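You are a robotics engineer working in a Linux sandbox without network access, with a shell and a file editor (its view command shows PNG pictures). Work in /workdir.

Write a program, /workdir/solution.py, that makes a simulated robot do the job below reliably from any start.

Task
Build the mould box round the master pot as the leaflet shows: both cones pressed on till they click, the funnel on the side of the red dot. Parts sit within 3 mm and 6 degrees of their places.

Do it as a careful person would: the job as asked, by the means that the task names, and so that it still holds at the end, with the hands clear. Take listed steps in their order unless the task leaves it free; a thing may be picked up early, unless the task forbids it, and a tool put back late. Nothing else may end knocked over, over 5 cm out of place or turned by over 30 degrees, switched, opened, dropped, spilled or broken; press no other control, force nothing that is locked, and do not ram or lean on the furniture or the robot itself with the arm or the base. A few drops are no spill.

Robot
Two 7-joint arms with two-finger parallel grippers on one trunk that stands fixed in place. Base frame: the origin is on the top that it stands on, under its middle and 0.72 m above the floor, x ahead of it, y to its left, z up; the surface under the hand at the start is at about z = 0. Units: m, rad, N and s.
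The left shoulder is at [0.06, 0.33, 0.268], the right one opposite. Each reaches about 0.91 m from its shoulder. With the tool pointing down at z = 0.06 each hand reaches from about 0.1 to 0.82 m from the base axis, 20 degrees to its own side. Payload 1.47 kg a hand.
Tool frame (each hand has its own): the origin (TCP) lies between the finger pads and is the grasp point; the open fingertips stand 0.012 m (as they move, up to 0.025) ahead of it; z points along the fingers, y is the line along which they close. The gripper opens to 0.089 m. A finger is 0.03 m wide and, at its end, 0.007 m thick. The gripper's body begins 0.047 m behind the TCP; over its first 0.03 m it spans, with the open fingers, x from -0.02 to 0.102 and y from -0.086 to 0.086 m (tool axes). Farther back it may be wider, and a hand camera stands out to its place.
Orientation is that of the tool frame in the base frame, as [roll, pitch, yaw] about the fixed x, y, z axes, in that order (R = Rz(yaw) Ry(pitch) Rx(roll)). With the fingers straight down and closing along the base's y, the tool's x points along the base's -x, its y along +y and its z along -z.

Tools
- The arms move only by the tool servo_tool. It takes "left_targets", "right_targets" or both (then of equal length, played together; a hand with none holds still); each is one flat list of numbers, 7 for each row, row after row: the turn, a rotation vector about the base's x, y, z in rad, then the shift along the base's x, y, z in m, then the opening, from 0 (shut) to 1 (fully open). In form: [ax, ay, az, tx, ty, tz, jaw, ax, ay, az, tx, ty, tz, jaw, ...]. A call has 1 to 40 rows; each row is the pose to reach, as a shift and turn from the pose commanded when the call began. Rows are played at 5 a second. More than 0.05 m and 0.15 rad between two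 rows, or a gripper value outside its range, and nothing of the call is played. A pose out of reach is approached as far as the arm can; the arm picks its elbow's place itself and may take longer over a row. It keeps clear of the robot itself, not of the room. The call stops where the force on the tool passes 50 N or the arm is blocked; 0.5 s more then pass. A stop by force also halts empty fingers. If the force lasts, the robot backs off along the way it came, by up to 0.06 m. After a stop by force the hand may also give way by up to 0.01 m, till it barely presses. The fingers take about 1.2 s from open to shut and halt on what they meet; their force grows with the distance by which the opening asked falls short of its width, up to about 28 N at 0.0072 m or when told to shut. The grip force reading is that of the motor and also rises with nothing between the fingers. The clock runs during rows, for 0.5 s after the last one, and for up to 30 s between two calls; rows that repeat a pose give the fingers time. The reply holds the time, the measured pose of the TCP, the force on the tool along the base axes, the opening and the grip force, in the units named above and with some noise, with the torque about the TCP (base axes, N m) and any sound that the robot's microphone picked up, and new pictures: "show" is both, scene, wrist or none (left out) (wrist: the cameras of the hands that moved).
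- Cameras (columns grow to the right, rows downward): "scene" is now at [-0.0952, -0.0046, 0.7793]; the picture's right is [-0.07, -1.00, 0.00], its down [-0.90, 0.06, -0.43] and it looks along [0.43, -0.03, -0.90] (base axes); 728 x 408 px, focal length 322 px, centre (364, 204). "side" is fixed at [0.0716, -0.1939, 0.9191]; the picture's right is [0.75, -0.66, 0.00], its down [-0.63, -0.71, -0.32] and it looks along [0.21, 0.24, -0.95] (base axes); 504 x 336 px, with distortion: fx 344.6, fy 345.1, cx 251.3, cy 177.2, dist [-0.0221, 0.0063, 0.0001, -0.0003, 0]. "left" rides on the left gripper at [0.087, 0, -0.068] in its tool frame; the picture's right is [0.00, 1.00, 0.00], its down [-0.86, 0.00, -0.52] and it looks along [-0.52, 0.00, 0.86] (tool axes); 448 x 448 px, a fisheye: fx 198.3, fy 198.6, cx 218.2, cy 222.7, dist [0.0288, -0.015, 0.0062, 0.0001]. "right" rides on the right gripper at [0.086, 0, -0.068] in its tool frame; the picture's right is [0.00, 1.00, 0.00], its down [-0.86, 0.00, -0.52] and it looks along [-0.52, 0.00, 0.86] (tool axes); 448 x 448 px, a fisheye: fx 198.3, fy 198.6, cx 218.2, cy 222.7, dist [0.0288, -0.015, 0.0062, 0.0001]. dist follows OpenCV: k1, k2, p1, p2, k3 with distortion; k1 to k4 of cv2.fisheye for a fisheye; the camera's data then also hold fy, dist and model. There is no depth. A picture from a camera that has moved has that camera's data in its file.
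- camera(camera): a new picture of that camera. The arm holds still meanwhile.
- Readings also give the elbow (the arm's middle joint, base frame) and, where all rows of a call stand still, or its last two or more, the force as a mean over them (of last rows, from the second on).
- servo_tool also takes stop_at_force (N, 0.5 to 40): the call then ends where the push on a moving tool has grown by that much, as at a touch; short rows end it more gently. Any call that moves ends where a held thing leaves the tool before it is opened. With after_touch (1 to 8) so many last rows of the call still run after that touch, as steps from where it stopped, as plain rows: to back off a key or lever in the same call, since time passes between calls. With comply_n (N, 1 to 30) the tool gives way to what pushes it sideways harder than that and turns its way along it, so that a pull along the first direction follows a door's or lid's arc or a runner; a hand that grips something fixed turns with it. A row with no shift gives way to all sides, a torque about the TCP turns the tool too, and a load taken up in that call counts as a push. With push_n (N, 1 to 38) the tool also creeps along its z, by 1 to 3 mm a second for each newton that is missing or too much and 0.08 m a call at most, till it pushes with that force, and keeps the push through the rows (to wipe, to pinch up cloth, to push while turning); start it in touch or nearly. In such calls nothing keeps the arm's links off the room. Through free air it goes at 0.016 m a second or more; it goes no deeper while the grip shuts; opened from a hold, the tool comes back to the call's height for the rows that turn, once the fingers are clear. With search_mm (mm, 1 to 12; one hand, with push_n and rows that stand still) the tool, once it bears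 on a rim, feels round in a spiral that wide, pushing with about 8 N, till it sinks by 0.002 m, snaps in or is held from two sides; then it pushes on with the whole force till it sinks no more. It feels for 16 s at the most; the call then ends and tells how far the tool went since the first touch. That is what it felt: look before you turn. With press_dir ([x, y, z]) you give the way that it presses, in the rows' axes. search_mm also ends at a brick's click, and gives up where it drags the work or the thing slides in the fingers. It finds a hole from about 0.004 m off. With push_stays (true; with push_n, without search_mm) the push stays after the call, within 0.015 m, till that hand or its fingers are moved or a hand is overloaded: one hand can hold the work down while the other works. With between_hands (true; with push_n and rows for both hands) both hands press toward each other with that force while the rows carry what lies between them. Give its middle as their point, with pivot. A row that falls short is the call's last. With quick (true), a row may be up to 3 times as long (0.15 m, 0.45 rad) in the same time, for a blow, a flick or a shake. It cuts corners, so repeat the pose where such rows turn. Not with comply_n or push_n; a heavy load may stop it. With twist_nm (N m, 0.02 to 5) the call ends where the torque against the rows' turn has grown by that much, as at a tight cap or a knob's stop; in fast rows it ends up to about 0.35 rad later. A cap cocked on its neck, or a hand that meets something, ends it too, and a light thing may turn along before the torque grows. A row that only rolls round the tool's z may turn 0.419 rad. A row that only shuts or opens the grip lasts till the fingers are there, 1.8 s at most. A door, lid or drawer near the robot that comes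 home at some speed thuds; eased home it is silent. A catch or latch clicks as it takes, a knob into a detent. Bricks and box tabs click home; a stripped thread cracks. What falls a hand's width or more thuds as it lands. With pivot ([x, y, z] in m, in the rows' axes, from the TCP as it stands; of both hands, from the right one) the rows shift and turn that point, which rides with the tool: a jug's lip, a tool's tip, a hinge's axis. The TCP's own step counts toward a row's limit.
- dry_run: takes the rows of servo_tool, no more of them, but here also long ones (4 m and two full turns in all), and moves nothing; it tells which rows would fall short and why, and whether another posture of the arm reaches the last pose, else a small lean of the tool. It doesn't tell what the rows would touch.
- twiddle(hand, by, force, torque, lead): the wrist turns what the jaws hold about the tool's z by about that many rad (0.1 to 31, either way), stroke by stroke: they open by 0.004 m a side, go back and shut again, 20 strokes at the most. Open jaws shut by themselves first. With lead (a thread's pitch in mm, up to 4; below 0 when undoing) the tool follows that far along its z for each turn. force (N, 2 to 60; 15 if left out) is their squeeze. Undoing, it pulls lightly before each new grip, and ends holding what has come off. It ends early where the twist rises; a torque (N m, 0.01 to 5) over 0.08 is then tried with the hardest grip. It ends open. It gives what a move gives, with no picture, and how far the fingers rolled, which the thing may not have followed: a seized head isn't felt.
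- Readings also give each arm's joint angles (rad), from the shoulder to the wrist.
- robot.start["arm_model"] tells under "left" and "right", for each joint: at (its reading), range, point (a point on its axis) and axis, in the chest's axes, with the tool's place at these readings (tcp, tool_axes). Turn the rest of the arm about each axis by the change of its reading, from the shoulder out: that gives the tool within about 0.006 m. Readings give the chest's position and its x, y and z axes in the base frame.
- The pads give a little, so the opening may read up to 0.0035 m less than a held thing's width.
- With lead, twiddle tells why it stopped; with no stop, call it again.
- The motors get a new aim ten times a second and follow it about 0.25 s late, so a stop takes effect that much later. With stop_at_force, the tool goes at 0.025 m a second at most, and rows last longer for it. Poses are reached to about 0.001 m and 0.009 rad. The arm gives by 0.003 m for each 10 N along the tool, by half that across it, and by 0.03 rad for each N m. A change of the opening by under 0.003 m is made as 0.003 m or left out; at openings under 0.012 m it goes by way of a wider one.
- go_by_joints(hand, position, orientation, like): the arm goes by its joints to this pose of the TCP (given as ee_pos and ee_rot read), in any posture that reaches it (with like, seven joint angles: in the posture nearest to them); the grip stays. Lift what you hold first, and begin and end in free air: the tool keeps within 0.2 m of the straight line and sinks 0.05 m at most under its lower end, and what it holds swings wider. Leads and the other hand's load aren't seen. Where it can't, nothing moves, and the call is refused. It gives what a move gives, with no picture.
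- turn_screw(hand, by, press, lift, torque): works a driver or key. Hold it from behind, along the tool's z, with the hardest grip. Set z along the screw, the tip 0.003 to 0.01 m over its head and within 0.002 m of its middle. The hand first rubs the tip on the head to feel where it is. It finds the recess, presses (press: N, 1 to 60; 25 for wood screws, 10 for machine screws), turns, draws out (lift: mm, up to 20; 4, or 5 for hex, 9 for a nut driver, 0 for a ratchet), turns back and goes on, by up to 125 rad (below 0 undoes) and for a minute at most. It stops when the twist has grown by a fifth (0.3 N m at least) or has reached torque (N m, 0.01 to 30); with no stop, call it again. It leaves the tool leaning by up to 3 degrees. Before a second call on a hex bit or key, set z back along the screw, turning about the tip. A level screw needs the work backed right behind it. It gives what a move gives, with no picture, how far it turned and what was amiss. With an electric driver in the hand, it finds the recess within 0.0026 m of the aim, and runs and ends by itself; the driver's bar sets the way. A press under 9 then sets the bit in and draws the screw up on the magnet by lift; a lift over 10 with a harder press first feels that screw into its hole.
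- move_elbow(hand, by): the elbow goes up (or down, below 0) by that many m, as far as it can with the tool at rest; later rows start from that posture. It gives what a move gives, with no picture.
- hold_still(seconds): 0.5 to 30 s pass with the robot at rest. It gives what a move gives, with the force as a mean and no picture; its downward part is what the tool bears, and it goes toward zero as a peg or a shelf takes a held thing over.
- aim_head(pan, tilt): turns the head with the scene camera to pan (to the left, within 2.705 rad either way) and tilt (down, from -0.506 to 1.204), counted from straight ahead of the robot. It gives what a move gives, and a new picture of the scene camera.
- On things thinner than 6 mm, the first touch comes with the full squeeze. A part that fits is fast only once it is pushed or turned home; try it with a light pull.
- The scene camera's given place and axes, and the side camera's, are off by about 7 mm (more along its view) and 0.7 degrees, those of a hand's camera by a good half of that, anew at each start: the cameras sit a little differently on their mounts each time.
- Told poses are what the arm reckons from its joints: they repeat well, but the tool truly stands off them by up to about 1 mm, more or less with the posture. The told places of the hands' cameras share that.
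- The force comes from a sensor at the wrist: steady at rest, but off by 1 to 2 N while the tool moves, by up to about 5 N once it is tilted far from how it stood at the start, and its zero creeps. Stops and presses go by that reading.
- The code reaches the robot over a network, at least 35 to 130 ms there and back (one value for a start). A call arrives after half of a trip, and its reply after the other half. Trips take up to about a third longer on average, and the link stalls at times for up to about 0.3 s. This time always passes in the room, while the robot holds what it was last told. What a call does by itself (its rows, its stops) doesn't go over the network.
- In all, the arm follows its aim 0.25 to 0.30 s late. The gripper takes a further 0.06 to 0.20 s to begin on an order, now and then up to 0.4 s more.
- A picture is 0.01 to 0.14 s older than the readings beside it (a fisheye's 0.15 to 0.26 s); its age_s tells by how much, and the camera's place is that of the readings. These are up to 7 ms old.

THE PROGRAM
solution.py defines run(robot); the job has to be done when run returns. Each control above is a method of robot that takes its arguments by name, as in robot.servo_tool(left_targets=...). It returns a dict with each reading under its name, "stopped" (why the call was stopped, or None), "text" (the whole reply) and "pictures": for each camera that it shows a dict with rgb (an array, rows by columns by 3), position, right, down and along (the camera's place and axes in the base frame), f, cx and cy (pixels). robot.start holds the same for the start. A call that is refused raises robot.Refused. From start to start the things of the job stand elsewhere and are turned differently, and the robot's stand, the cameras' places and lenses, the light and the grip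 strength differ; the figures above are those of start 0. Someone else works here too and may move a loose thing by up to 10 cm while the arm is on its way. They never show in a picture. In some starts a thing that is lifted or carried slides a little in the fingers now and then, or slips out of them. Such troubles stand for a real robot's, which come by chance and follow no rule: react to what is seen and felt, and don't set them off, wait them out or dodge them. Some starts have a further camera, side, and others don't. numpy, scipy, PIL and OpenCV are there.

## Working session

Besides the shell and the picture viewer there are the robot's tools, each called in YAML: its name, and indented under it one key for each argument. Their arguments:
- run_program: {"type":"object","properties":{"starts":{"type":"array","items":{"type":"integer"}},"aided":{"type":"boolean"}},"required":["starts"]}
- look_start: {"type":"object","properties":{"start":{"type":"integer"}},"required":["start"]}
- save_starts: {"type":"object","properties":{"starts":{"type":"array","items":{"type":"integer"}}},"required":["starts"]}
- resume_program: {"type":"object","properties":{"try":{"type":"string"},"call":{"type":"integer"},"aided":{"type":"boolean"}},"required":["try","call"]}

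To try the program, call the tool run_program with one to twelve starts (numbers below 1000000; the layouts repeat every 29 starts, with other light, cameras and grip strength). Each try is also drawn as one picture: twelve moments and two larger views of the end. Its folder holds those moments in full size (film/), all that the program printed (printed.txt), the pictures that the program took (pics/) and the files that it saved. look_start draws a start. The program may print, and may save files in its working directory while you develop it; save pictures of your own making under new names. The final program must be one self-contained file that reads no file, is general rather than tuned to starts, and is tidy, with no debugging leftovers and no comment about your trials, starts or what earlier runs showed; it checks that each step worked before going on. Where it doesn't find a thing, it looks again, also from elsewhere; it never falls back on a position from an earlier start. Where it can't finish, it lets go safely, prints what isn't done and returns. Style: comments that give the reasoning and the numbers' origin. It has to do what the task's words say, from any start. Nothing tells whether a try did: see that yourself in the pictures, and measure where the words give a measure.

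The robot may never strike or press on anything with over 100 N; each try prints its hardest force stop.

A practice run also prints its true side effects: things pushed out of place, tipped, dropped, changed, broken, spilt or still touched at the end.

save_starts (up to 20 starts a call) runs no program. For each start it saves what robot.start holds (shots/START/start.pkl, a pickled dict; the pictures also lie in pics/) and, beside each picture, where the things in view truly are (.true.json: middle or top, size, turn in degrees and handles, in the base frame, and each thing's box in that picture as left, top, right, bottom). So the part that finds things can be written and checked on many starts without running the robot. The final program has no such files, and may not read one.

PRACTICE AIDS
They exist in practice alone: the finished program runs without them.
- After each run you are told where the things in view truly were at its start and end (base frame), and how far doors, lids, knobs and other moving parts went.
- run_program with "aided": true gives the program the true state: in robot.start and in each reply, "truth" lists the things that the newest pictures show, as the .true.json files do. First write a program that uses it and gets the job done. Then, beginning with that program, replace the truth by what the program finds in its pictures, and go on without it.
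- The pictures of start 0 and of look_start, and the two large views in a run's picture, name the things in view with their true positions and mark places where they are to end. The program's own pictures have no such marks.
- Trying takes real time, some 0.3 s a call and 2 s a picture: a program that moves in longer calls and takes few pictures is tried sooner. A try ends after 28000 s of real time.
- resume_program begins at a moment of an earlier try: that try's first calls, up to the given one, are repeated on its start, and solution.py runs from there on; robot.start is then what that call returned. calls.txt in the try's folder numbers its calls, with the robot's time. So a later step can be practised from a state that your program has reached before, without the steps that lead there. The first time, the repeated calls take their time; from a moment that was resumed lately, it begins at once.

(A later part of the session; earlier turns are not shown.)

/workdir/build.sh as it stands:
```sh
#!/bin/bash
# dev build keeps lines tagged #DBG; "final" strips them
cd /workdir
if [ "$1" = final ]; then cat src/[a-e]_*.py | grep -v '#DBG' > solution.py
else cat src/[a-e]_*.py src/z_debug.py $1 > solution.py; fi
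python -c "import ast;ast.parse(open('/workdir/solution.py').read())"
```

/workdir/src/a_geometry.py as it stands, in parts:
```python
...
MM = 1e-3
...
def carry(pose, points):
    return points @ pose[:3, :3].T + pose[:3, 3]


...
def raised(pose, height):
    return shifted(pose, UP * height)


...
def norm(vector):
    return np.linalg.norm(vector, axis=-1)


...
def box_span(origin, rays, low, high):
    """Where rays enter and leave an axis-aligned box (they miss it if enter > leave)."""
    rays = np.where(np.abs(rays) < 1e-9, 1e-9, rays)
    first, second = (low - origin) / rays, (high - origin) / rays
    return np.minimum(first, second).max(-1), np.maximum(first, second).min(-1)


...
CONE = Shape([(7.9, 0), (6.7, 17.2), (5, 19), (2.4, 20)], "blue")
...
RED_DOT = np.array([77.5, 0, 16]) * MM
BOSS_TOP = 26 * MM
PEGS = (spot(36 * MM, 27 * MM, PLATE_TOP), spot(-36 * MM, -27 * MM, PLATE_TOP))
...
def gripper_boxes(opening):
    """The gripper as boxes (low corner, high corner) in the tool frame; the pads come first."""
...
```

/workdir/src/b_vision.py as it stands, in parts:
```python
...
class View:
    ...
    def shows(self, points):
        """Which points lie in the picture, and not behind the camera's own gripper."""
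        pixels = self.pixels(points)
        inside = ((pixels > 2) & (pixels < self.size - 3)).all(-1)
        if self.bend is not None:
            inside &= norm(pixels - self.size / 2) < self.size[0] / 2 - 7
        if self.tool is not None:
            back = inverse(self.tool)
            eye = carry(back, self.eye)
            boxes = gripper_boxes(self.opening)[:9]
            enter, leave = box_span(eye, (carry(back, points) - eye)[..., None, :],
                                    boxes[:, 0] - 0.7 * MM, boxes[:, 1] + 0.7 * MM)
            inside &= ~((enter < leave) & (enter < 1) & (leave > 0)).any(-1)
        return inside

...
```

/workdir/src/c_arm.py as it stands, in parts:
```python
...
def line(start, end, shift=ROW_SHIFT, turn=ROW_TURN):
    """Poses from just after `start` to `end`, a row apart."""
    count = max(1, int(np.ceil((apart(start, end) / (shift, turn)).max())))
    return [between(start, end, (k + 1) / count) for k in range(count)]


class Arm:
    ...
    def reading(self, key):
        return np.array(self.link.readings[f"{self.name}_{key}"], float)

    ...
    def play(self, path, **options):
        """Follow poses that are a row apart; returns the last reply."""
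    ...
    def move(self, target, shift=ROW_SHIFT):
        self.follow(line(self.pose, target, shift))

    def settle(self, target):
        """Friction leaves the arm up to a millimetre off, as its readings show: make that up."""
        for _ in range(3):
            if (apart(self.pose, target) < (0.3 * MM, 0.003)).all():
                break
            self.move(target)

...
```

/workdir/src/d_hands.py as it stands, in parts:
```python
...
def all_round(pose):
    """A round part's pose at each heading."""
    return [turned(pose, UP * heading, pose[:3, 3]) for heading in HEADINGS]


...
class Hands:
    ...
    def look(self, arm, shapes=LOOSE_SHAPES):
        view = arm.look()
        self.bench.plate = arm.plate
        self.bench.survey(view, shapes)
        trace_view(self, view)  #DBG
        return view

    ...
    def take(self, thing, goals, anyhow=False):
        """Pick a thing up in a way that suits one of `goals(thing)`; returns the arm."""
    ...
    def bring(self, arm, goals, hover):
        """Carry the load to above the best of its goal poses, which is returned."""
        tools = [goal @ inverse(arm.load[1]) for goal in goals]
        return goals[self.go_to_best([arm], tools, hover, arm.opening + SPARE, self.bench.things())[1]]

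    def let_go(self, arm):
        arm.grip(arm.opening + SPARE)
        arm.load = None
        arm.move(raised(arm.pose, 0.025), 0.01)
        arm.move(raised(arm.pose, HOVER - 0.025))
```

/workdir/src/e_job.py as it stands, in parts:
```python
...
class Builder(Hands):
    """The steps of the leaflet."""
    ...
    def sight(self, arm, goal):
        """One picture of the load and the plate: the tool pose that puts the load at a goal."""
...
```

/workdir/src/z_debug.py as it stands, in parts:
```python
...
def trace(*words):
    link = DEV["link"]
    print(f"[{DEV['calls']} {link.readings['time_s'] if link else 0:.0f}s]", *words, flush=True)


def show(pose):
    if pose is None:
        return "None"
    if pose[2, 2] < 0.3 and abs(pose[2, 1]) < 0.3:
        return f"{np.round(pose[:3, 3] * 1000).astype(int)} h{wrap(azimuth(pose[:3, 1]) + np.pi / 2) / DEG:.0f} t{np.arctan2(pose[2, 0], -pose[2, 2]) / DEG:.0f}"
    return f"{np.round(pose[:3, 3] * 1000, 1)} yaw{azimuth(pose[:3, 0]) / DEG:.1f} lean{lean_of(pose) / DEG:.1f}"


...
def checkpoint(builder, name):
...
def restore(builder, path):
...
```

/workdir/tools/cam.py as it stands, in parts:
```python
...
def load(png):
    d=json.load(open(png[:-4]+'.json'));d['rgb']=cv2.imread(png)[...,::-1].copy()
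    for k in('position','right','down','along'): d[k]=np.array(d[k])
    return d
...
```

```bash
cd /workdir && cat src/c_arm.py src/c_bench.py
```

```text
# --------------------------------------------------------------------------- the arms

class Trouble(Exception):
    """Something did not go as planned; the message says what."""


class Link:
    """The robot and its latest readings."""

    def __init__(self, robot):
        self.robot, self.readings = robot, dict(robot.start)

    def call(self, control, **arguments):
        try:
            reply = getattr(self.robot, control)(**arguments)
        except self.robot.Refused as refusal:
            raise Trouble(f"{control} was refused ({refusal})") from refusal
        if control != "dry_run":
            self.readings.update(reply)
        trace_call(self, control, arguments, reply)  #DBG
        return reply

    def picture(self, camera):
        return self.call("camera", camera=camera)["pictures"][camera]


ROW_SHIFT, ROW_TURN, MOST_ROWS = 0.04, 0.125, 40     # a row may make 0.05 m and 0.15 rad at most
WRIST_BEHIND = 0.247                                 # from the TCP to the wrist's pitch joint


def line(start, end, shift=ROW_SHIFT, turn=ROW_TURN):
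    """Poses from just after `start` to `end`, a row apart."""
    count = max(1, int(np.ceil((apart(start, end) / (shift, turn)).max())))
    return [between(start, end, (k + 1) / count) for k in range(count)]


class Arm:
    """One arm, moved by absolute poses, with its fingers and its camera."""

    def __init__(self, link, name):
        self.link, self.name = link, name
        self.side = 1 if name == "left" else -1
        self.shoulder = np.array([0.06, 0.33 * self.side, 0.268])
        # Parked, the hand is beside the work, above everything on the table, and out of the
        # scene camera's way.
        self.park = tool_pose((0.22, 0.65 * self.side, 0.34), 1.1 * self.side)
        self.mount = np.eye(4)
        self.plate = None       # the plate as this arm measures it: the arms differ by a millimetre or two
        self.jaw = 1.0
        self.load = None        # (shape, its pose in the tool frame) while a part is held

    def reading(self, key):
        return np.array(self.link.readings[f"{self.name}_{key}"], float)

    @property
    def pose(self):
        return frame(self.reading("ee_pos"), Rotation.from_euler("xyz", self.reading("ee_rot")).as_rotvec())

    @property
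    def opening(self):
        return float(self.reading("opening"))

    def rows(self, base, path):
        """The servo's flat list; turns beyond half a turn carry on without a jump."""
        rows, last = [], np.zeros(3)
        for pose in path:
            turn = turn_between(base, pose)
            last = min(turn, turn - 2 * np.pi * unit(turn), key=lambda choice: norm(choice - last))
            rows += [*last, *(pose[:3, 3] - base[:3, 3]), self.jaw]
        return {f"{self.name}_targets": [float(number) for number in rows]}

    def play(self, path, **options):
        """Follow poses that are a row apart; returns the last reply."""
        base = self.pose
        while True:
            count = sum(1 for _ in itertools.takewhile(lambda pose: apart(base, pose)[1] < 2.8, path[:MOST_ROWS]))
            reply = self.link.call("servo_tool", **self.rows(base, path[:count]), **options)
            if reply["stopped"] or count == len(path):
                return reply
            base, path = path[count - 1], path[count:]

    def follow(self, path):
        """Move through free air, where any stop is a mishap."""
        stopped = self.play(path)["stopped"]
        if stopped or apart(self.pose, path[-1])[0] > 0.01:
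            raise Trouble(f"the {self.name} arm did not get there ({stopped})")

    def move(self, target, shift=ROW_SHIFT):
        self.follow(line(self.pose, target, shift))

    def settle(self, target):
        """Friction leaves the arm up to a millimetre off, as its readings show: make that up."""
        for _ in range(3):
            if (apart(self.pose, target) < (0.3 * MM, 0.003)).all():
                break
            self.move(target)

    def feel(self, target, force, shift=3 * MM):
        """Move slowly till the target or a touch; tells whether it touched."""
        return bool(self.play(line(self.pose, target, shift), stop_at_force=force)["stopped"])

    def grip(self, opening):
        self.jaw = float(np.clip(opening / FULL_OPENING, 0, 1))
        self.play([self.pose] * 2)

    def look(self):
        """A picture from this hand; it waits a moment, as pictures are up to 0.26 s old."""
        self.play([self.pose])
        return View(self.link.picture(self.name), self.mount, self.pose, self.opening)

    def reaches(self, path):
        """Ask the robot whether it could follow a path from where it stands."""
        stride = len(path) // MOST_ROWS + 1
        reply = self.link.call("dry_run", **self.rows(self.pose, path[::-stride][::-1]))
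        return "every row is in reach" in reply["text"]

    def polar(self, tool):
        """A tool pose as radius and bearing from the shoulder, height, roll, and two leans.

        The roll is the heading less the bearing.  It is about what the last joint has to
        give, so a move that changes it evenly never winds that joint past its stop.
        """
        offset, fingers = tool[:3, 3] - self.shoulder, tool[:3, 2]
        lean = unit(np.cross(fingers, UP)) * np.arccos(np.clip(-fingers[2], -1, 1))
        heading = azimuth((frame(turn=-lean) @ tool)[:3, 0])
        return np.array([norm(offset[:2]), azimuth(offset), tool[2, 3], wrap(heading - azimuth(offset)),
                         *carry(spot(yaw=-heading), lean)[:2]])

    def swing(self, start, end):
        """Poses a row apart on an arc round the shoulder."""
        first, last = self.polar(start), self.polar(end)
        if apart(start, self.pose)[1] < 1e-6:       # near half a turn, only the joint tells which way round
            joint = self.side * self.reading("joint angles")[6]
            first[3] = joint + wrap(first[3] - joint)
        poses = []
        for radius, bearing, height, roll, *lean in np.linspace(first, last, 60):
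            position = self.shoulder * (1, 1, 0) + radius * level(bearing) + UP * height
            poses.append(spot(*position, bearing + roll) @ frame(turn=(*lean, 0)) @ FINGERS_DOWN)
        rows = np.cumsum([0] + [(apart(*pair) / (ROW_SHIFT, ROW_TURN)).max() for pair in zip(poses, poses[1:])])
        marks = np.interp(np.linspace(0, rows[-1], int(rows[-1]) + 2)[1:], rows, np.arange(60))
        return [between(poses[int(mark)], poses[min(int(mark) + 1, 59)], mark % 1) for mark in marks]

    def strain(self, tool):
        """How awkward a pose is, judged by its wrist: 0 is easy, from 3 on it is hardly reached."""
        wrist = carry(tool, -UP * WRIST_BEHIND) - self.shoulder
        roll = wrap(azimuth(tool[:3, 1]) + np.pi / 2 - azimuth(wrist))
        inward = -tool[:2, 2] @ unit(wrist[:2])
        excess = [(norm(wrist) - 0.62) / 0.03, (0.24 - norm(wrist[:2])) / 0.04, (abs(roll) - 2.2) / 0.25,
                  (inward - 0.3) / 0.15, (0.17 - norm((wrist + self.shoulder)[:2])) / 0.03]
        return np.maximum(excess, 0).sum()


# --------------------------------------------------------------------------- the map

# How well a loose thing is known: as a patch of colour, by a fit, or by a fit from above.
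# From the side, a lying cone can have the outline of a standing one.
GLIMPSED, FITTED, SURE = range(3)


class Loose:
    """A loose thing as last seen."""

    def __init__(self, shape, pose, grade=GLIMPSED):
        self.shape, self.pose, self.grade = shape, pose, grade

    @property
    def centre(self):
        return carry(self.pose, colour_centre(self.shape))


LOOSE_SHAPES = (POT, BRIDGE, FUNNEL, CONE, PIN, HOLDER)
# Pads and fingers are steered by close measurement and may pass nearer than the rest.
LEEWAY = np.array([5, 5, 3, 3] + [0] * 9) * MM
LEAST_ROOM = 5.5 * MM
LEAST_MERIT = 0.28      # right fits have 0.4 to 0.9, fits to something else about 0.2


class Bench:
    """What is known of the table: the fixed things, the parts built in, the loose things."""

    def __init__(self):
        self.plate = self.rack = self.leaflet = None
        self.built = []     # (shape, its pose in the plate's frame)
        self.loose = []

    def on_plate(self):
        """What stands on the plate, in its frame."""
        return [(BOSS, np.eye(4)), *((PEG, peg) for peg in PEGS), *self.built]

    def things(self, without=None):
        """Everything as (shape, pose)."""
        things = [(COLUMN, spot(x, y)) for x, y in ((0, 0), (0.06, 0.33), (0.06, -0.33))]
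        if self.plate is not None:
            things += [(PLATE, self.plate), *((shape, self.plate @ seat) for shape, seat in self.on_plate())]
        if self.rack is not None:
            things.append((RACK, self.rack))
        if self.leaflet is not None:
            things.append((LEAFLET, self.leaflet @ LEAFLET_SHEET))
        return things + [(thing.shape, thing.pose) for thing in self.loose if thing is not without]

    def gaps(self, pose, boxes, things):
        """How far each of some boxes is from the table and from the things."""
        gaps, back = np.minimum(lowest_points(pose, boxes), AMPLE), inverse(pose)
        for shape, place in things:
            if box_distances(boxes, carry(back @ place, shape.middle)).min() < shape.radius + AMPLE:
                gaps = np.minimum(gaps, clearances(inverse(place) @ pose, boxes, shape.skin))
        return gaps

    def crowding(self, tool, opening, things):
        """A cost that grows as the gripper nears things: 0 with room to spare, inf without room."""
        room = self.gaps(tool, gripper_boxes(opening), things) + LEEWAY
        return np.inf if room.min() < LEAST_ROOM else np.maximum(1 - room / 0.014, 0).sum() * 2

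    def floor_under(self, point):
        """The height of the level surface at a point: table, plate, boss or rack."""
        levels = [shape.high[2] for shape, pose in ((PLATE, self.plate), (BOSS, self.plate), (RACK, self.rack))
                  if pose is not None and (np.abs(carry(inverse(pose), point)[:2]) < shape.high[:2]).all()]
        return max(levels, default=0.0)

    def explains(self, view, shape, blob):
        """Whether a patch of colour belongs to something that is not a loose part."""
        x, y, _ = blob.mean(0)
        if abs(y - self.plate[1, 3]) > 0.47 or not -0.03 < x < 0.75:
            return True     # the floor, the neighbouring kit and the side table begin there
        if shape is FUNNEL and np.median(norm(view.on_level(view.pixels(blob), PLATE_TOP)
                                              - carry(self.plate, RED_DOT))) < 13 * MM:
            return True
        alike = {PIN: (RACK, LONG_WALL), HOLDER: (RACK, LONG_WALL, PIN), BRIDGE: (POT, LONG_WALL, SHORT_WALL)}
        known = [(other, self.plate @ seat) for other, seat in self.built if other is shape]
        known += [(other, pose) for other, pose in self.things() if other in (LEAFLET, *alike.get(shape, ()))]
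        return sum(covers(view, other, pose, blob) for other, pose in known) > 0.5

    def survey(self, view, shapes=LOOSE_SHAPES):
        """Bring the loose things up to date with a picture."""
        for shape in shapes:
            height = carry(resting(shape, RESTS[shape][0], 0), colour_centre(shape))[2]
            seen = [self.sighting(view, shape, blob)
                    for blob in view.blobs(shape.tint, height, *np.array(AREAS[shape]) * 1e-4)
                    if not self.explains(view, shape, blob)]
            for old in [thing for thing in self.loose if thing.shape is shape]:
                same = [new for new in seen if norm(new.centre - old.centre) < max(shape.radius * 0.6, 0.014)]
                if same and same[0].grade < old.grade and (
                        same[0].grade == GLIMPSED or norm(same[0].centre - old.centre) < 6 * MM):
                    seen.remove(same[0])
                elif same or self.misses(view, old):
                    self.loose.remove(old)
            self.loose += seen

    def sighting(self, view, shape, blob):
        """Fit a patch that is near and well inside the picture; just note any other."""
        pixels = view.pixels(blob)
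        floor = self.floor_under(view.on_level(pixels.mean(0), 0.025))
        pose = resting(shape, RESTS[shape][0], azimuth(np.linalg.eigh(np.cov(blob[:, :2].T))[1][:, 1]), floor)
        centre = carry(pose, colour_centre(shape))
        glimpse = Loose(shape, shifted(pose, view.on_level(pixels.mean(0), centre[2]) - centre))
        ring = glimpse.centre + 0.7 * shape.radius * np.array([level(k * np.pi / 4) for k in range(8)])
        if view.bend is None or norm(glimpse.centre - view.eye) > 0.13 + 4 * shape.radius or not view.shows(ring).all():
            return glimpse
        others = [thing for thing in self.things() if thing[0] is not shape or thing[1][2, 3] > 0.03]
        fit = identify(view, shape, blob, floor, others)
        if fit.merit < LEAST_MERIT:
            return glimpse
        steep = unit(view.eye - glimpse.centre)[2] > np.cos(22 * DEG)
        if steep: trace_fit("sure", fit)  #DBG
        return Loose(shape, fit.pose, SURE if steep else FITTED)

    def misses(self, view, thing):
        """Whether a picture gives a clear sight of a thing's place, and the thing is not there."""
        centre = thing.centre[None]
        if not view.shows(centre)[0] or view.bend is None or norm(centre[0] - view.eye) > 0.3:
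            return False
        hidden = any(shape.blocks(carry(inverse(pose), view.eye), carry(inverse(pose), centre))[0]
                     for shape, pose in self.things(without=thing))
        return not hidden and view.sample(view.mask(thing.shape.tint), centre[None])[0, 0] < 0.5
```

```bash
cd /workdir && cat src/d_hands.py
```

```text
# --------------------------------------------------------------------------- taking and carrying

# How parts are taken, by whether they lie: the height in the part of the point between the
# pads, the width there, that point's place on the pads (along x, back from the tip), the
# offsets along the part (all in mm), and the tilts of the tool (degrees), the best first.
GRIPS = {(CONE, False): (10, 15, (0, 4), [0], [0, 15]),
         (CONE, True): (10, 15, (-10, 6), [0], [-5, 0, 5]),
         (POT, False): (24, 51, (0, 9), [0], [0, 20, -15, 40]),
         (FUNNEL, False): (36, 40, (0, 9), [0], [0, 20, -15, 40]),
         (FUNNEL, True): (36, 40, (0, 9), [0], [-10, 0, -20, 10]),
         (PIN, True): (50, 20, (-7, 8), [0], [-13, -7, 0, 7]),
         (BRIDGE, False): (16, 34, (0, 8), [0, 15, -15, 30, -30], [0, 20, -15, 40]),
         (LONG_WALL, False): (70, 6, (0, 12), [0, 15, -15, 28, -28], [0, 20, -15, 40]),
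         (SHORT_WALL, False): (64, 6, (0, 10), [0, 12, -12], [0, 20, -15, 40])}
HEADINGS = np.arange(0, 360, 15) * DEG
SPARE = 16 * MM         # the open fingers leave this much more than a part's width
HOVER = 0.06            # from here a hand looks at the part before it goes down to it


def lies(pose):
    return abs(pose[2, 2]) < 0.7


Grasp = namedtuple("Grasp", "cost tool width opening")


def grasps(shape, pose, floor, anyhow):
    """Ways to take a part as it rests; `anyhow` adds those that only serve to move it aside."""
    height, width, (along_pad, from_tip), offsets, tilts = GRIPS[shape, lies(pose)]
    pads, rolls = [along_pad], [0]
    if not shape.spun:
        headings = azimuth(pose[:3, 0]) + np.array([0, np.pi])
    elif not lies(pose):
        headings = HEADINGS
    elif anyhow:
        headings = azimuth(pose[:3, 2]) + np.array([0, 180, 20, -20, 160, 200]) * DEG
    else:       # with the part's top toward the camera, tilting the tool stands it up
        headings = [azimuth(pose[:3, 2])]
    if anyhow:
        pads, tilts, rolls = [0, 10, -10], [0, 25], [0, 8, -8]
    for heading, offset, pad, tilt, roll in itertools.product(headings, offsets, pads, tilts, rolls):
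        point = carry(pose, np.array([offset, 0, height]) * MM)
        tool = tool_pose(point, heading, tilt * DEG)
        tool = tool @ frame(turn=(roll * DEG, 0, 0)) @ frame((-pad * MM, 0, from_tip * MM - tip_ahead(width * MM)))
        cost = 0.5 * tilts.index(tilt) + abs(offset) / 25 + abs(pad - pads[0]) / 20 + abs(roll) / 8
        if shape.spun and lies(pose):
            cost += 6 * abs(np.sin(heading - azimuth(pose[:3, 2])))
        for spare, extra in ((SPARE, 0), (SPARE / 2, 1.5)):
            tips = min(lowest_points(tool, gripper_boxes(gap)[:2]).min() for gap in (width * MM, width * MM + spare))
            lift = max(0, floor + 1.5 * MM - tips)
            if lift < (from_tip - 3) * MM:      # any higher, and the pads would miss a round part's middle
                yield Grasp(cost + extra, raised(tool, lift), width * MM, width * MM + spare)


def all_round(pose):
    """A round part's pose at each heading."""
    return [turned(pose, UP * heading, pose[:3, 3]) for heading in HEADINGS]


class Blocked(Trouble):
    def __init__(self, thing):
        super().__init__("no way to take it was found")
        self.thing = thing


class Hands:
    """Both arms, and how they get about among the things of the bench."""

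    def __init__(self, robot):
        self.link = Link(robot)
        self.arms = [Arm(self.link, name) for name in ("left", "right")]
        self.bench = Bench()

    def is_clear(self, tool, opening, load, things, margin):
        bodies = [(tool, gripper_boxes(opening))] + ([(tool @ load[1], load[0].box)] if load else [])
        return all(self.bench.gaps(*body, things).min() >= margin for body in bodies)

    def routes(self, arm, end, opening, things):
        """Clear ways to a pose, the lowest first: straight up, round the shoulder, straight down."""
        start = arm.pose
        lowest = max(start[2, 3], end[2, 3])
        for detour in (False, True):
            for height in np.arange(lowest, max(lowest, 0.36) + 0.01, 0.025):
                corners = [raised(pose, height - pose[2, 3]) for pose in (start, end)]
                if detour:      # out in front, well away from the trunk
                    corners.insert(1, tool_pose((0.33, 0.1 * arm.side, height), -0.7 * arm.side))
                arc = [pose for pair in zip(corners, corners[1:]) for pose in arm.swing(*pair)]
                if all(self.is_clear(pose, opening, arm.load, things, 0.012) for pose in arc):
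                    # The corners are repeated, as the arm lags and would cut them.
                    yield [*line(start, corners[0]), corners[0], *arc, corners[-1], *line(corners[-1], end)]
                    break

    def way_to(self, arm, tool, hover, opening, things):
        """A clear path to a pose `hover` above `tool` from which the arm also reaches `tool`."""
        for other in self.arms:
            if other is not arm:
                self.park(other)
        end = raised(tool, hover)
        for path in self.routes(arm, end, opening, things):
            if arm.reaches(path + line(end, tool)):
                return path
        return None

    def park(self, arm):
        if apart(arm.pose, arm.park)[0] > 0.02:
            paths = list(self.routes(arm, arm.park, arm.opening, self.bench.things()))
            if not paths:
                raise Trouble(f"the {arm.name} arm has no clear way out")
            arm.follow(next((path for path in paths if arm.reaches(path)), paths[0]))

    def effort(self, arm, tool):
        """The cost of a pose to an arm: its strain, and a little for the way there."""
        here, there = arm.polar(arm.pose), arm.polar(tool)
        return arm.strain(tool) + 0.2 * abs(here[3] - there[3]) + 1.5 * apart(arm.pose, tool)[0]

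    def go_to_best(self, arms, tools, hover, opening, things, costs=0):
        """Go to above the best of some tool poses; returns the arm and that pose's index."""
        costs = np.add(costs, [self.bench.crowding(tool, opening, things) for tool in tools])
        options = [(self.effort(arm, tool) + costs[k], k, arm) for arm in arms for k, tool in enumerate(tools)]
        for cost, k, arm in sorted(options, key=lambda option: option[0])[:16]:
            path = cost < np.inf and self.way_to(arm, tools[k], hover, opening, things)
            if path:
                arm.follow(path)
                return arm, k
        raise Trouble("no clear pose is in reach")

    def go_over(self, point, height, arms=None):
        """Bring a hand's camera over a point; returns the arm."""
        tools = [tool_pose(point + UP * (height + more) - level(heading) * back, heading)
                 for heading in HEADINGS[::2] for more, back in ((0, 0.065), (0.04, 0.065))]
        return self.go_to_best(arms or self.arms, tools, 0, FULL_OPENING, self.bench.things(), [0, 2] * 12)[0]

    def look(self, arm, shapes=LOOSE_SHAPES):
        view = arm.look()
        self.bench.plate = arm.plate
        self.bench.survey(view, shapes)
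        trace_view(self, view)  #DBG
        return view

    def room_for(self, grasp, thing):
        """The crowding of a grasp, with the fingers open and shut."""
        bench = self.bench
        cost = bench.crowding(grasp.tool, grasp.opening, bench.things())
        if cost < np.inf and bench.crowding(grasp.tool, grasp.width, bench.things(without=thing)) == np.inf:
            return np.inf
        return cost

    def plan(self, thing, goals, anyhow):
        """The best way to take a thing so that it can be put into one of the goal poses.

        Returns the arm, the grasp and the path to above it, or None.
        """
        bench, others = self.bench, self.bench.things(without=thing)
        known = {}

        def once(what, tool, work):
            key = what, np.round(tool, 3).tobytes()
            if key not in known:
                known[key] = work()
            return known[key]

        picks = [(grasp.cost + room + self.effort(arm, grasp.tool), arm, grasp)
                 for grasp in grasps(thing.shape, thing.pose, bench.floor_under(thing.centre), anyhow)
                 for room in [self.room_for(grasp, thing)] if room < np.inf for arm in self.arms]
        options = []
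        for cost, arm, grasp in sorted(picks, key=lambda pick: pick[0])[:60]:
            for goal in goals:
                place = goal @ inverse(thing.pose) @ grasp.tool
                room = once("room", place, lambda: bench.crowding(place, grasp.width + SPARE, others))
                if room < np.inf:
                    total = cost + room + arm.strain(place) + 0.1 * apart(grasp.tool, place)[1]
                    options.append((total, arm, grasp, place))
        asked = len(known)
        for total, arm, grasp, place in sorted(options, key=lambda option: option[0]):
            if len(known) > asked + 30:     # each question to the robot takes time
                break
            path = once(arm, grasp.tool, lambda: self.way_to(arm, grasp.tool, HOVER, grasp.opening, bench.things()))
            if path and once(arm, place, lambda: self.way_to(arm, place, HOVER, grasp.width, others)):
                trace(f"plan {arm.name} cost {total:.1f} pick {show(grasp.tool)} open {grasp.opening * 1000:.0f} place {show(place)} asked {len(known) - asked}")  #DBG
                return arm, grasp, path
        trace(f"no plan: {len(picks)} picks, {len(options)} options")  #DBG
        return None

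    def find_again(self, arm, thing):
        """Look from where the hand is; returns the thing as it is now."""
        view = self.look(arm)
        found = min((other for other in self.bench.loose if other.shape is thing.shape),
                    key=lambda other: norm(other.centre - thing.centre), default=None)
        if not found:
            raise Trouble("it is no longer where it was")
        others = self.bench.things(without=found)
        if found.shape in WALLS and not lies(found.pose):       # in the rack, where it may lean a little
            fit = fit_free([view], found.shape, found.pose, (0.004, 0.003, 0.0003), (0.03, 0.003, 0.02), [7, 4, 3, 2],
                           others, found.pose[:3, :3], creases=True)
        elif found.grade == SURE:       # its fit may date from an earlier picture
            fit = fit_free([view], found.shape, found.pose, (0.003, 0.003, 0), (0, 0, 0.1), [4, 3, 2], others)
        else:
            return found
        trace_fit("found", fit)  #DBG
        if fit.merit > LEAST_MERIT and fit.count > 15:
            found.pose, found.grade = fit.pose, SURE
        else:
            found.grade = GLIMPSED
        return found

    def examine(self, thing):
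        """Make sure of a thing that was only glimpsed, by a close look."""
        for height in (0.06, 0.09):
            if thing.grade < SURE:
                thing = self.find_again(self.go_over(thing.centre, height), thing)
        return thing

    def take(self, thing, goals, anyhow=False):
        """Pick a thing up in a way that suits one of `goals(thing)`; returns the arm."""
        for _ in range(4):
            thing = self.examine(thing)
            plan = self.plan(thing, goals(thing), anyhow)
            if not plan:
                raise Blocked(thing)
            arm, grasp, path = plan
            arm.jaw = min(1, grasp.opening / FULL_OPENING)
            arm.follow(path)
            before = thing.pose
            thing = self.find_again(arm, thing)
            ways = grasps(thing.shape, thing.pose, self.bench.floor_under(thing.centre), anyhow)
            way = min((way for way in ways if way.opening == grasp.opening),
                      key=lambda way: apart(way.tool, grasp.tool) @ (20, 1), default=None)
            if (way and thing.grade == SURE and (apart(way.tool, grasp.tool) < (0.01, 0.2)).all()
                    and thing.pose[:3, 2] @ before[:3, 2] > 0.9 and self.room_for(way, thing) < np.inf):
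                self.pick_up(arm, thing, way)
                return arm
        raise Trouble("it keeps turning up elsewhere")

    def pick_up(self, arm, thing, grasp):
        above = raised(grasp.tool, 3 * MM)
        arm.move(raised(grasp.tool, HOVER))
        if arm.feel(above, 4, 5 * MM):
            raise Trouble("the fingers touched something on the way down")
        arm.settle(above)
        arm.feel(grasp.tool, 3)
        arm.grip(0)
        trace(f"gripped {arm.opening * 1000:.1f} of {grasp.width * 1000:.0f}; off {np.round((arm.pose - grasp.tool)[:3, 3] * 1000, 1)} F {arm.reading('force')}")  #DBG
        if not grasp.width - 4.5 * MM < arm.opening < grasp.width + 2.5 * MM:
            arm.grip(grasp.opening)
            raise Trouble("the fingers did not close on it")
        held = inverse(arm.pose) @ thing.pose
        held[1, 3] -= carry(held, thing.shape.middle)[1]      # the fingers centre what they take
        arm.load = thing.shape, held
        self.bench.loose.remove(thing)
        arm.move(raised(arm.pose, 0.03), 0.015)

    def free_spots(self, thing):
        """Poses on the table for a thing as it rests, where there is the most room round it."""
        bench = self.bench
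        points = np.vstack([carry(pose, shape.skin[::3]) for shape, pose in bench.things(without=thing)])
        room = cKDTree(points[:, :2])
        spots = grid_on(bench.plate[:3, 3], level(0), level(np.pi / 2), ((-0.2, 0.1), (-0.36, 0.1)), 0.02)
        spots = spots.reshape(-1, 3)
        spots = spots[(spots[:, 0] > 0.12) & (norm(spots - thing.centre) > 0.02)]
        merit = np.minimum(room.query(spots[:, :2])[0], thing.shape.radius + 0.06) - 0.05 * norm(spots - thing.centre)
        target = spots[merit.argmax()]
        pose = shifted(thing.pose, target - thing.centre * (1, 1, 0) - UP * bench.floor_under(thing.centre))
        return [turned(pose, UP * heading, target) for heading in HEADINGS]

    def move_aside(self, thing, goals):
        """Put a thing that can't be taken properly where, and turned so, that it can."""
        def spots(thing):
            poses = self.free_spots(thing)
            self.bench.loose.remove(thing)
            costs = [min((grasp.cost + self.room_for(grasp, None) + min(arm.strain(grasp.tool) for arm in self.arms)
                          for grasp in grasps(thing.shape, pose, 0, False)), default=np.inf) for pose in poses]
            self.bench.loose.append(thing)
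            chosen[:] = [pose for pose, cost in zip(poses, costs) if cost < min(costs) + 1]
            return chosen

        chosen = []
        arm = self.take(thing, spots, anyhow=True)
        return self.put_down(arm, self.bring(arm, chosen, 0.02))

    def put_down(self, arm, goal):
        """Lower the load till it stands, and let go; returns it as a loose thing."""
        shape, held = arm.load
        touched = arm.feel(raised(goal @ inverse(held), -2 * MM), 2, 2 * MM)
        trace("put down", touched, np.round((arm.pose @ held - goal)[:3, 3] * 1000, 1))  #DBG
        self.let_go(arm)
        thing = Loose(shape, goal)
        self.bench.loose.append(thing)
        return self.find_again(arm, thing)

    def fetch(self, thing, goals):
        """Take a thing, moving it aside first where it has to be; returns the arm."""
        try:
            return self.take(thing, goals)
        except Blocked as blocked:
            return self.take(self.move_aside(blocked.thing, goals), goals)

    def bring(self, arm, goals, hover):
        """Carry the load to above the best of its goal poses, which is returned."""
        tools = [goal @ inverse(arm.load[1]) for goal in goals]
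        return goals[self.go_to_best([arm], tools, hover, arm.opening + SPARE, self.bench.things())[1]]

    def let_go(self, arm):
        arm.grip(arm.opening + SPARE)
        arm.load = None
        arm.move(raised(arm.pose, 0.025), 0.01)
        arm.move(raised(arm.pose, HOVER - 0.025))
```

```bash
cd /workdir && cat src/e_job.py src/z_debug.py exp/e1.py; cat tools/last.sh tools/mont.py
```

```text
# --------------------------------------------------------------------------- the job

GROOVE_FLOOR = 10 * MM


class Builder(Hands):
    """The steps of the leaflet."""

    def prepare(self):
        bench = self.bench
        for arm in self.arms:
            arm.follow(line(arm.pose, raised(arm.pose, 0.36 - arm.pose[2, 3])))
            self.park(arm)
        view = View(self.link.picture("scene"))
        bench.plate = find_plate(view)
        bench.rack, bench.leaflet = find_rack(view, bench.plate), find_leaflet(view, bench.plate)
        trace("scene", show(bench.plate), show(bench.rack), show(bench.leaflet))  #DBG
        rough = bench.plate
        bench.loose = [Loose(shape, bench.rack @ slot) for shape, slot in RACK_SLOTS]
        views = [view for arm in self.arms for view in self.calibrate(arm)]
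        # The scene camera is off by up to 2 cm; the plate, now measured, tells by how much.
        shift = frame(bench.plate[:3, 3] - rough[:3, 3])
        view.pose, bench.rack, bench.leaflet = shift @ view.pose, shift @ bench.rack, shift @ bench.leaflet
        self.measure_rack(views)
        for seen in (view, *views):
            bench.survey(seen)
        trace_view(self, view)  #DBG

    def calibrate(self, arm):
        """Find the camera's true mount, and the plate, from three sides of the plate."""
        bench, views = self.bench, []
        centre = bench.plate[:3, 3]
        bearing = azimuth(centre - arm.shoulder)
        for roll, height in ((1.6, 0.12), (0, 0.17), (-1.6, 0.12)):
            tools = [tool_pose(centre + UP * height - level(bearing + roll + turn) * 0.02, bearing + roll + turn)
                     for turn in (0, 0.3, -0.3)]
            self.go_to_best([arm], tools, 0, FULL_OPENING, bench.things())
            views.append(arm.look())
        guess = find_plate(views[1])
        fit = Fit(views, lambda x: [(PLATE, guess @ spot(x[0], x[1], 0, x[2]))],
                  [0.02, 0.02, 0.1, 0.005, 0.005, 0.008, 0.008, 0.008, 0.008], [14, 10, 6, 4, 3, 2, 2],
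                  [(BOSS, guess)], lambda x: frame(x[3:6], x[6:]))
        trace(f"calibrated {arm.name}", show(fit.pose), np.round(fit.x * 1000, 1), f"{fit.share:.2f} {fit.merit:.2f}")  #DBG
        trace_fit(f"cal", fit)  #DBG
        arm.mount = frame(fit.x[3:6], fit.x[6:])
        arm.plate = bench.plate = fit.pose
        return views

    def measure_rack(self, views):
        bench = self.bench
        fit = Fit(views, lambda x: [(shape, bench.rack @ spot(x[0], x[1], 0, x[2]) @ slot) for shape, slot in RACK_SLOTS],
                  [0.01, 0.01, 0.05], [10, 7, 4, 3, 2], [(RACK, bench.rack)])
        bench.rack = bench.rack @ spot(fit.x[0], fit.x[1], 0, fit.x[2])
        bench.loose = [Loose(shape, bench.rack @ slot, SURE) for shape, slot in RACK_SLOTS]
        trace("rack", show(bench.rack), f"{fit.share:.2f} {fit.merit:.2f}")  #DBG
        trace_fit("rack", fit)  #DBG

    def locate(self, shape):
        things = [thing for thing in self.bench.loose if thing.shape is shape]
        return min(things, key=lambda thing: (thing.grade == GLIMPSED, norm(thing.centre - self.bench.plate[:3, 3])))

    def sight(self, arm, goal):
        """One picture of the load and the plate: the tool pose that puts the load at a goal."""
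        bench = self.bench
        shape, held = arm.load
        view = arm.look()
        tool = arm.pose
        load = fit_free([view], shape, tool @ held, (0.003, 0.001, 0.001), (0.01, 0.03, 0.01), [6, 4, 2, 2],
                        axes=tool[:3, :3], creases=not shape.spun)
        others = [thing for thing in bench.things() if thing[0] is not PLATE] + [(shape, load.pose)]
        plate = fit_free([view], PLATE, bench.plate, 0.0015, 0.005, [3, 2, 2], others)
        trace_fit("held", load)  #DBG
        trace_fit("plate", plate)  #DBG
        arm.load = shape, inverse(tool) @ load.pose
        return plate.pose @ inverse(bench.plate) @ goal @ inverse(arm.load[1])

    def stand_cone(self, thing):
        def goals(_):
            top = self.bench.plate @ spot(z=BOSS_TOP)
            return [top @ resting(CONE, (0, lean), heading) for heading in HEADINGS for lean in (16, 20, 24)]

        arm = self.fetch(thing, goals)
        goal = self.bring(arm, goals(None), 0.02)
        self.sight(arm, goal)
        return self.put_down(arm, goal)


# =========================================================================== development only
import os, pickle, time
NAMES = {v: k for k, v in list(globals().items()) if isinstance(v, Shape)}
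DEV = dict(calls=0, truth={}, tiles=[], t0=time.time(), link=None, sheet=0)
TRUE_NAMES = {"register cone": CONE, "master pot": POT, "weight pin": PIN, "small funnel": FUNNEL,
              "pouring bridge": BRIDGE, "long wall": LONG_WALL, "short wall": SHORT_WALL}
np.set_printoptions(suppress=True, linewidth=200)


def trace(*words):
    link = DEV["link"]
    print(f"[{DEV['calls']} {link.readings['time_s'] if link else 0:.0f}s]", *words, flush=True)


def show(pose):
    if pose is None:
        return "None"
    if pose[2, 2] < 0.3 and abs(pose[2, 1]) < 0.3:
        return f"{np.round(pose[:3, 3] * 1000).astype(int)} h{wrap(azimuth(pose[:3, 1]) + np.pi / 2) / DEG:.0f} t{np.arctan2(pose[2, 0], -pose[2, 2]) / DEG:.0f}"
    return f"{np.round(pose[:3, 3] * 1000, 1)} yaw{azimuth(pose[:3, 0]) / DEG:.1f} lean{lean_of(pose) / DEG:.1f}"


def trace_call(link, control, arguments, reply):
    DEV["link"] = link
    DEV["calls"] += 1
    if control == "dry_run" and "every row" not in reply["text"]:
        trace("   dry:", reply["text"][:150])
    if "truth" in reply and reply.get("pictures"):
        DEV["truth"] = reply["truth"]
    extra = {k: v for k, v in reply.items() if not k.startswith(("left_", "right_")) and k not in
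             ("stopped", "text", "time_s", "pictures", "chest position", "chest axes", "head pan, tilt", "truth", "taken")}
    extra = {k: v for k, v in extra.items() if "allow a turn" not in k and "stopped in row" not in k}
    if control == "servo_tool" and (extra or (reply["stopped"] and "as much as was asked" not in reply["stopped"])):
        trace("   reply:", reply["stopped"], extra)


def true_of(shape, point):
    truth = DEV["truth"]
    things = truth.get("things", []) if isinstance(truth, dict) else truth
    things = [t for t in things if TRUE_NAMES.get(t["name"]) is shape]
    return min(things, key=lambda t: norm(t["centre"] - point), default=None)


def trace_view(hands, view):
    words = []
    for thing in hands.bench.loose:
        if thing.shape in (LONG_WALL, SHORT_WALL) and not lies(thing.pose):
            continue
        middle = carry(thing.pose, thing.shape.middle)
        true = true_of(thing.shape, middle)
        error = f" e{np.round((middle - true['centre']) * 1000).astype(int)}" if true and thing.grade else ""
        yaw = azimuth(thing.pose[:3, 2 if lies(thing.pose) else 0]) / DEG
        words.append(f"{NAMES[thing.shape]}{np.round(middle[:2] * 1000).astype(int)} l{lean_of(thing.pose) / DEG:.0f} y{yaw:.0f} g{thing.grade}{error}")
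    trace("map", " | ".join(w for w in words if w not in DEV.get("words", ())), "; all:", "".join(sorted(w[0] for w in words)))
    DEV["words"] = words


def trace_fit(name, fit):
    trace(f"   fit {name}: x {np.round(fit.x * 1000, 1)} share {fit.share:.2f} merit {fit.merit:.2f} n {fit.count}")
    things = fit.layout(fit.x)
    for view in {id(m[0]): m[0] for m in fit.matches}.values():
        image = np.clip(view.rgb, 0, 255).astype(np.uint8)[..., ::-1]
        matches = [m for m in fit.matches if m[0] is view]
        model = np.vstack([view.pixels(carry(things[m[1]][1], m[2])) for m in matches])
        low = np.maximum(model.min(0) - 22, 0).astype(int)
        high = np.minimum(model.max(0) + 22, view.size).astype(int)
        if (high <= low).any():
            continue
        scale = 330 / max(high - low)
        image = cv2.resize(image[low[1]:high[1], low[0]:high[0]], None, fx=scale, fy=scale, interpolation=cv2.INTER_CUBIC)
        found = np.vstack([m[3][m[5]] for m in matches])
        for points, colour in ((found, (0, 255, 0)), (model, (255, 0, 255))):
            for point in np.round((points - low + 0.5) * scale - 0.5).astype(int):
                cv2.circle(image, tuple(int(v) for v in point), 1 if scale > 3 else 0, colour, -1)
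        tile = np.zeros((332, 332, 3), np.uint8)
        tile[:image.shape[0], :image.shape[1]] = image
        cv2.putText(tile, f"{DEV['calls']} {name} {fit.share:.2f}", (3, 15), 0, 0.5, (0, 255, 255), 1)
        cv2.imwrite(f"fit_{DEV['calls']:04d}_{len(DEV['tiles']):03d}_{name}.jpg", tile, [1, 92])
        DEV["tiles"].append(name)


class _Saver(pickle.Pickler):
    def persistent_id(self, thing):
        return NAMES[thing] if isinstance(thing, Shape) else None


class _Loader(pickle.Unpickler):
    def persistent_load(self, name):
        return globals()[name]


def checkpoint(builder, name):
    bench = builder.bench
    state = dict(bench={k: v for k, v in vars(bench).items() if k != "loose"}, loose=[vars(t) for t in bench.loose],
                 arms=[{k: v for k, v in vars(arm).items() if k != "link"} for arm in builder.arms], calls=DEV["calls"])
    with open(f"state_{name}.pkl", "wb") as file:
        _Saver(file).dump(state)
    trace(f"CHECKPOINT {name} real {time.time() - DEV['t0']:.0f}s")


def restore(builder, path):
    state = _Loader(open(path, "rb")).load()
    vars(builder.bench).update(state["bench"])
    builder.bench.loose = [Loose(**t) for t in state["loose"]]
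    for arm, values in zip(builder.arms, state["arms"]):
        vars(arm).update(values)
    DEV["calls"], DEV["link"] = state["calls"], builder.link


def guarded(function):
    import traceback
    def run(robot):
        try:
            function(robot)
        except Exception:
            print(''.join(traceback.format_exc().splitlines(True)[-7:]))
    return run
@guarded
def run(robot):
    b = Builder(robot)
    b.prepare()
    checkpoint(b, "prepared")
    c = b.stand_cone(b.locate(CONE))
    checkpoint(b, "stood")
#!/bin/bash
# print the log of the newest run(s)
cd /workdir; d=$(ls -d runs/* | tail -1); echo $d; cut -c1-${1:-260} $d/printed.txt | tail -n ${2:-200}
import cv2,numpy as np,sys
def mont(ims,cols,out,scale=1,labels=None):
    ims=[cv2.resize(i,None,fx=scale,fy=scale,interpolation=cv2.INTER_CUBIC if scale>1 else cv2.INTER_AREA) for i in ims]
    h=max(i.shape[0] for i in ims);w=max(i.shape[1] for i in ims)
    rows=(len(ims)+cols-1)//cols
    M=np.zeros((rows*h,cols*w,3),np.uint8)
    for k,i in enumerate(ims):
        r,c=divmod(k,cols);M[r*h:r*h+i.shape[0],c*w:c*w+i.shape[1]]=i
        if labels: cv2.putText(M,str(labels[k]),(c*w+4,r*h+16),0,0.55,(0,255,255),2)
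    cv2.imwrite(out,M)
if __name__=='__main__':
    out,cols,scale=sys.argv[1],int(sys.argv[2]),float(sys.argv[3])
    mont([cv2.imread(f) for f in sys.argv[4:]],cols,out,scale,[f.split('/')[-1][:-4] if 'shots' not in f else f.split('/')[1] for f in sys.argv[4:]])
```

View /workdir/start0/pics/000_scene.png

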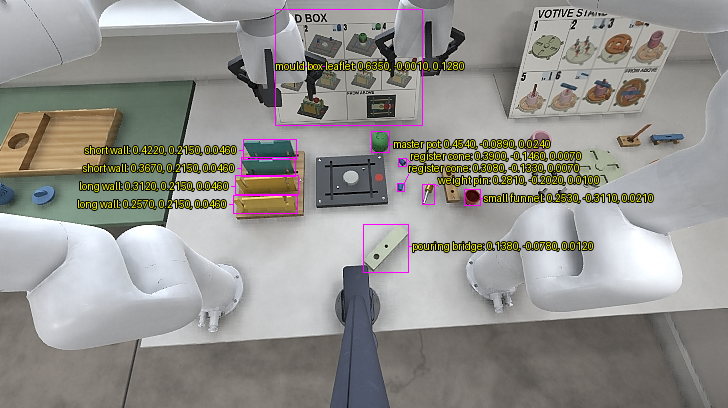

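```bash
cd /workdir && tools/last.sh 240 80; ls runs/011_start0 runs/011_start0/pics; cat runs/011_start0/calls.txt | tail -32 | cut -c1-200
```

```text
runs/011_start0
[9 20s] scene [342.   0.   0.] yaw-90.0 lean0.0 [347.7 211.8   0. ] yaw-91.1 lean0.0 [557.1   2.    0. ] yaw-2.5 lean0.0
[21 38s] calibrated left [337.4  -0.9   0. ] yaw-90.1 lean0.0 [ 0.9  3.4 -2.3  0.1 -4.6 -2.5 -1.3 -2.6 -1.7] 1.00 0.85
[21 38s]    fit cal: x [ 0.9  3.4 -2.3  0.1 -4.6 -2.5 -1.3 -2.6 -1.7] share 1.00 merit 0.85 n 756
[37 67s] calibrated right [338.  -2.   0.] yaw-89.9 lean0.0 [-6.  -0.   1.9 -2.2 -5.6 -9.7 -9.9  4.1  1.9] 1.00 0.88
[37 67s]    fit cal: x [-6.  -0.   1.9 -2.2 -5.6 -9.7 -9.9  4.1  1.9] share 1.00 merit 0.88 n 756
[37 67s] rack [340.3 214.5   0. ] yaw-89.9 lean0.0 0.83 0.56
[37 67s]    fit rack: x [-4.7 -3.4 21.3] share 0.83 merit 0.56 n 721
[37 67s]    fit sure: x [  0.1  -0.1  -0.   -0.   -0.  194.2] share 0.98 merit 0.78 n 92
[37 67s] map HOLDER[ 311 -273] l0 y-0 g1 | BRIDGE[139 -81] l0 y133 g1 e[ 1 -3  0] | POT[456 -91] l0 y20 g1 e[ 2 -2  0] | FUNNEL[ 253 -321] l0 y74 g0 | CONE[ 390 -150] l95 y-136 g0 | CONE[ 310 -136] l95 y178 g0 | PIN[ 300 -231] l90 y87 g0 ; 
[37 67s] CHECKPOINT prepared real 41s
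[41 73s]    fit sure: x [ 0.  -0.  -0.   0.  -0.  -3.5] share 0.97 merit 0.74 n 36
[41 73s]    fit sure: x [ 0.1  0.  -0.   0.   0.  -5.1] share 0.89 merit 0.73 n 35
[41 73s] map FUNNEL[ 255 -303] l0 y-138 g0 | CONE[ 391 -149] l95 y33 g2 e[ 1 -3  0] | CONE[ 309 -135] l95 y167 g2 e[ 1 -2  0] | PIN[ 282 -204] l90 y-28 g1 e[ 1 -2  0] ; all: BCCFHPP
[41 73s]    fit found: x [ 0.  -0.  -0.   0.   0.   0.4] share 0.89 merit 0.73 n 35
[43 73s] plan right cost 4.3 pick [ 298 -133   27] h167 t-5 open 31 place [346 -15  56] h120 t66 asked 2
[47 83s] map FUNNEL[ 255 -315] l0 y8 g1 e[ 2 -4  0] | PIN[ 282 -204] l90 y-29 g1 e[ 1 -2  0] | HOLDER[ 313 -272] l0 y-180 g1 ; all: BCCFHPP
[47 83s]    fit found: x [ 1.   0.3 -0.   0.   0.  10.9] share 1.00 merit 0.59 n 35
[54 93s] gripped 15.6 of 15; off [-0.2  0.2 -0.6] F [ 0.7 -0.1  0.4]
[59 99s]    fit held: x [ 0.1  1.5  0.1 -0.  -2.9  1.1] share 0.86 merit 0.68 n 22
[59 99s]    fit plate: x [ 1.  -0.1  0.9 -3.6 -2.2  0.8] share 1.00 merit 0.91 n 135
[60 102s] put down True [-0.1  0.2 -1.4]
[65 107s] map BRIDGE[140 -80] l0 y133 g1 e[ 2 -2  0] | CONE[341  -8] l95 y122 g0 ; all: BCCFHPP
[65 107s] CHECKPOINT stood real 69s
runs/011_start0:
calls.txt
film
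film.png
fit_0021_000_cal.jpg
fit_0021_001_cal.jpg
fit_0021_002_cal.jpg
fit_0037_003_cal.jpg
fit_0037_004_cal.jpg
fit_0037_005_cal.jpg
fit_0037_006_rack.jpg
fit_0037_007_rack.jpg
fit_0037_008_rack.jpg
fit_0037_009_rack.jpg
fit_0037_010_rack.jpg
fit_0037_011_rack.jpg
fit_0037_012_sure.jpg
fit_0041_013_sure.jpg
fit_0041_014_sure.jpg
fit_0041_015_found.jpg
fit_0047_016_found.jpg
fit_0059_017_held.jpg
fit_0059_018_plate.jpg
pics
printed.txt
solution.py
state_prepared.pkl
state_stood.pkl

runs/011_start0/pics:
000_left.json
000_left.png
000_right.json
000_right.png
000_scene.json
000_scene.png
000_side.json
000_side.png
011_scene.json
011_scene.png
016_left.json
016_left.png
021_left.json
021_left.png
026_left.json
026_left.png
036_right.json
036_right.png
041_right.json
041_right.png
046_right.json
046_right.png
051_right.json
051_right.png
058_right.json
058_right.png
073_right.json
073_right.png
080_right.json
080_right.png
34 62.1 s dry_run
35 66.3 s servo_tool
36 67.2 s servo_tool
37 67.2 s camera
38 69.8 s dry_run
39 72.2 s servo_tool
40 73.0 s servo_tool
41 73.1 s camera
42 74.6 s dry_run
43 74.7 s dry_run
44 80.2 s servo_tool
45 82.4 s servo_tool
46 83.2 s servo_tool
47 83.3 s camera
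48 84.9 s servo_tool
49 87.9 s servo_tool
50 88.7 s servo_tool
51 89.5 s servo_tool
52 90.3 s servo_tool
53 91.3 s servo_tool
54 92.9 s servo_tool
55 94.2 s servo_tool
56 94.5 s dry_run
57 98.3 s servo_tool
58 99.1 s servo_tool
59 99.2 s camera
60 102.5 s servo_tool
61 103.9 s servo_tool
62 105.2 s servo_tool
63 106.1 s servo_tool
64 106.9 s servo_tool
65 106.9 s camera
```

```bash
cd /workdir && python - <<'E'
import re
def sub(f,a,b):
    s=open(f).read(); assert a in s,(f,a); open(f,'w').write(s.replace(a,b))
sub('src/b_vision.py',"""            boxes = gripper_boxes(self.opening)[:9]
            enter, leave = box_span(eye, (carry(back, points) - eye)[..., None, :],
                                    boxes[:, 0] - 0.7 * MM, boxes[:, 1] + 0.7 * MM)""","""            # The soft pads stand about a millimetre farther out than the reading says.
            boxes, margin = gripper_boxes(self.opening + 2 * MM)[:9], np.array([0.7, 0, 0.7]) * MM
            enter, leave = box_span(eye, (carry(back, points) - eye)[..., None, :],
                                    boxes[:, 0] - margin, boxes[:, 1] + margin)""")
sub('src/c_bench.py',"0.13 + 4 * shape.radius","0.15 + 4 * shape.radius")
sub('src/a_geometry.py',"BOSS_TOP = 26 * MM","BOSS_TOP = 26.5 * MM")
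E
cat > exp/e2.py <<'E'
@guarded
def run(robot):
    b = Builder(robot)
    restore(b, "/workdir/runs/011_start0/state_stood.pkl")
    c = min((t for t in b.bench.loose if t.shape is CONE), key=lambda t: norm(t.centre - b.bench.plate[:3,3]))
    goals = lambda _: all_round(b.bench.plate @ PEGS[0])
    arm = b.take(c, goals)
    goal = b.bring(arm, goals(None), 0.02)
    tool = b.sight(arm, goal)
    trace("tool", show(tool), np.round(arm.load[1],4))
    arm.move(raised(tool, 0.011))
    tool = b.sight(arm, goal)
    trace("tool", np.round(tool,4), np.round(arm.load[1],4))
    arm.settle(raised(tool, 0.011))
    checkpoint(b, "overpeg")
    for f in (3, 8, 15, 25, 35):
        r = arm.play(line(arm.pose, raised(tool, -0.008), 2*MM), stop_at_force=f)
        trace(f, np.round((arm.pose - tool)[:3,3]*1000,2), arm.reading("force"), r["stopped"])
        print(r["text"])
        arm.move(raised(arm.pose, 0.001))
    arm.look()
    b.let_go(arm)
    arm.look()
E
./build.sh exp/e2.py
```

```text
(no output)
```

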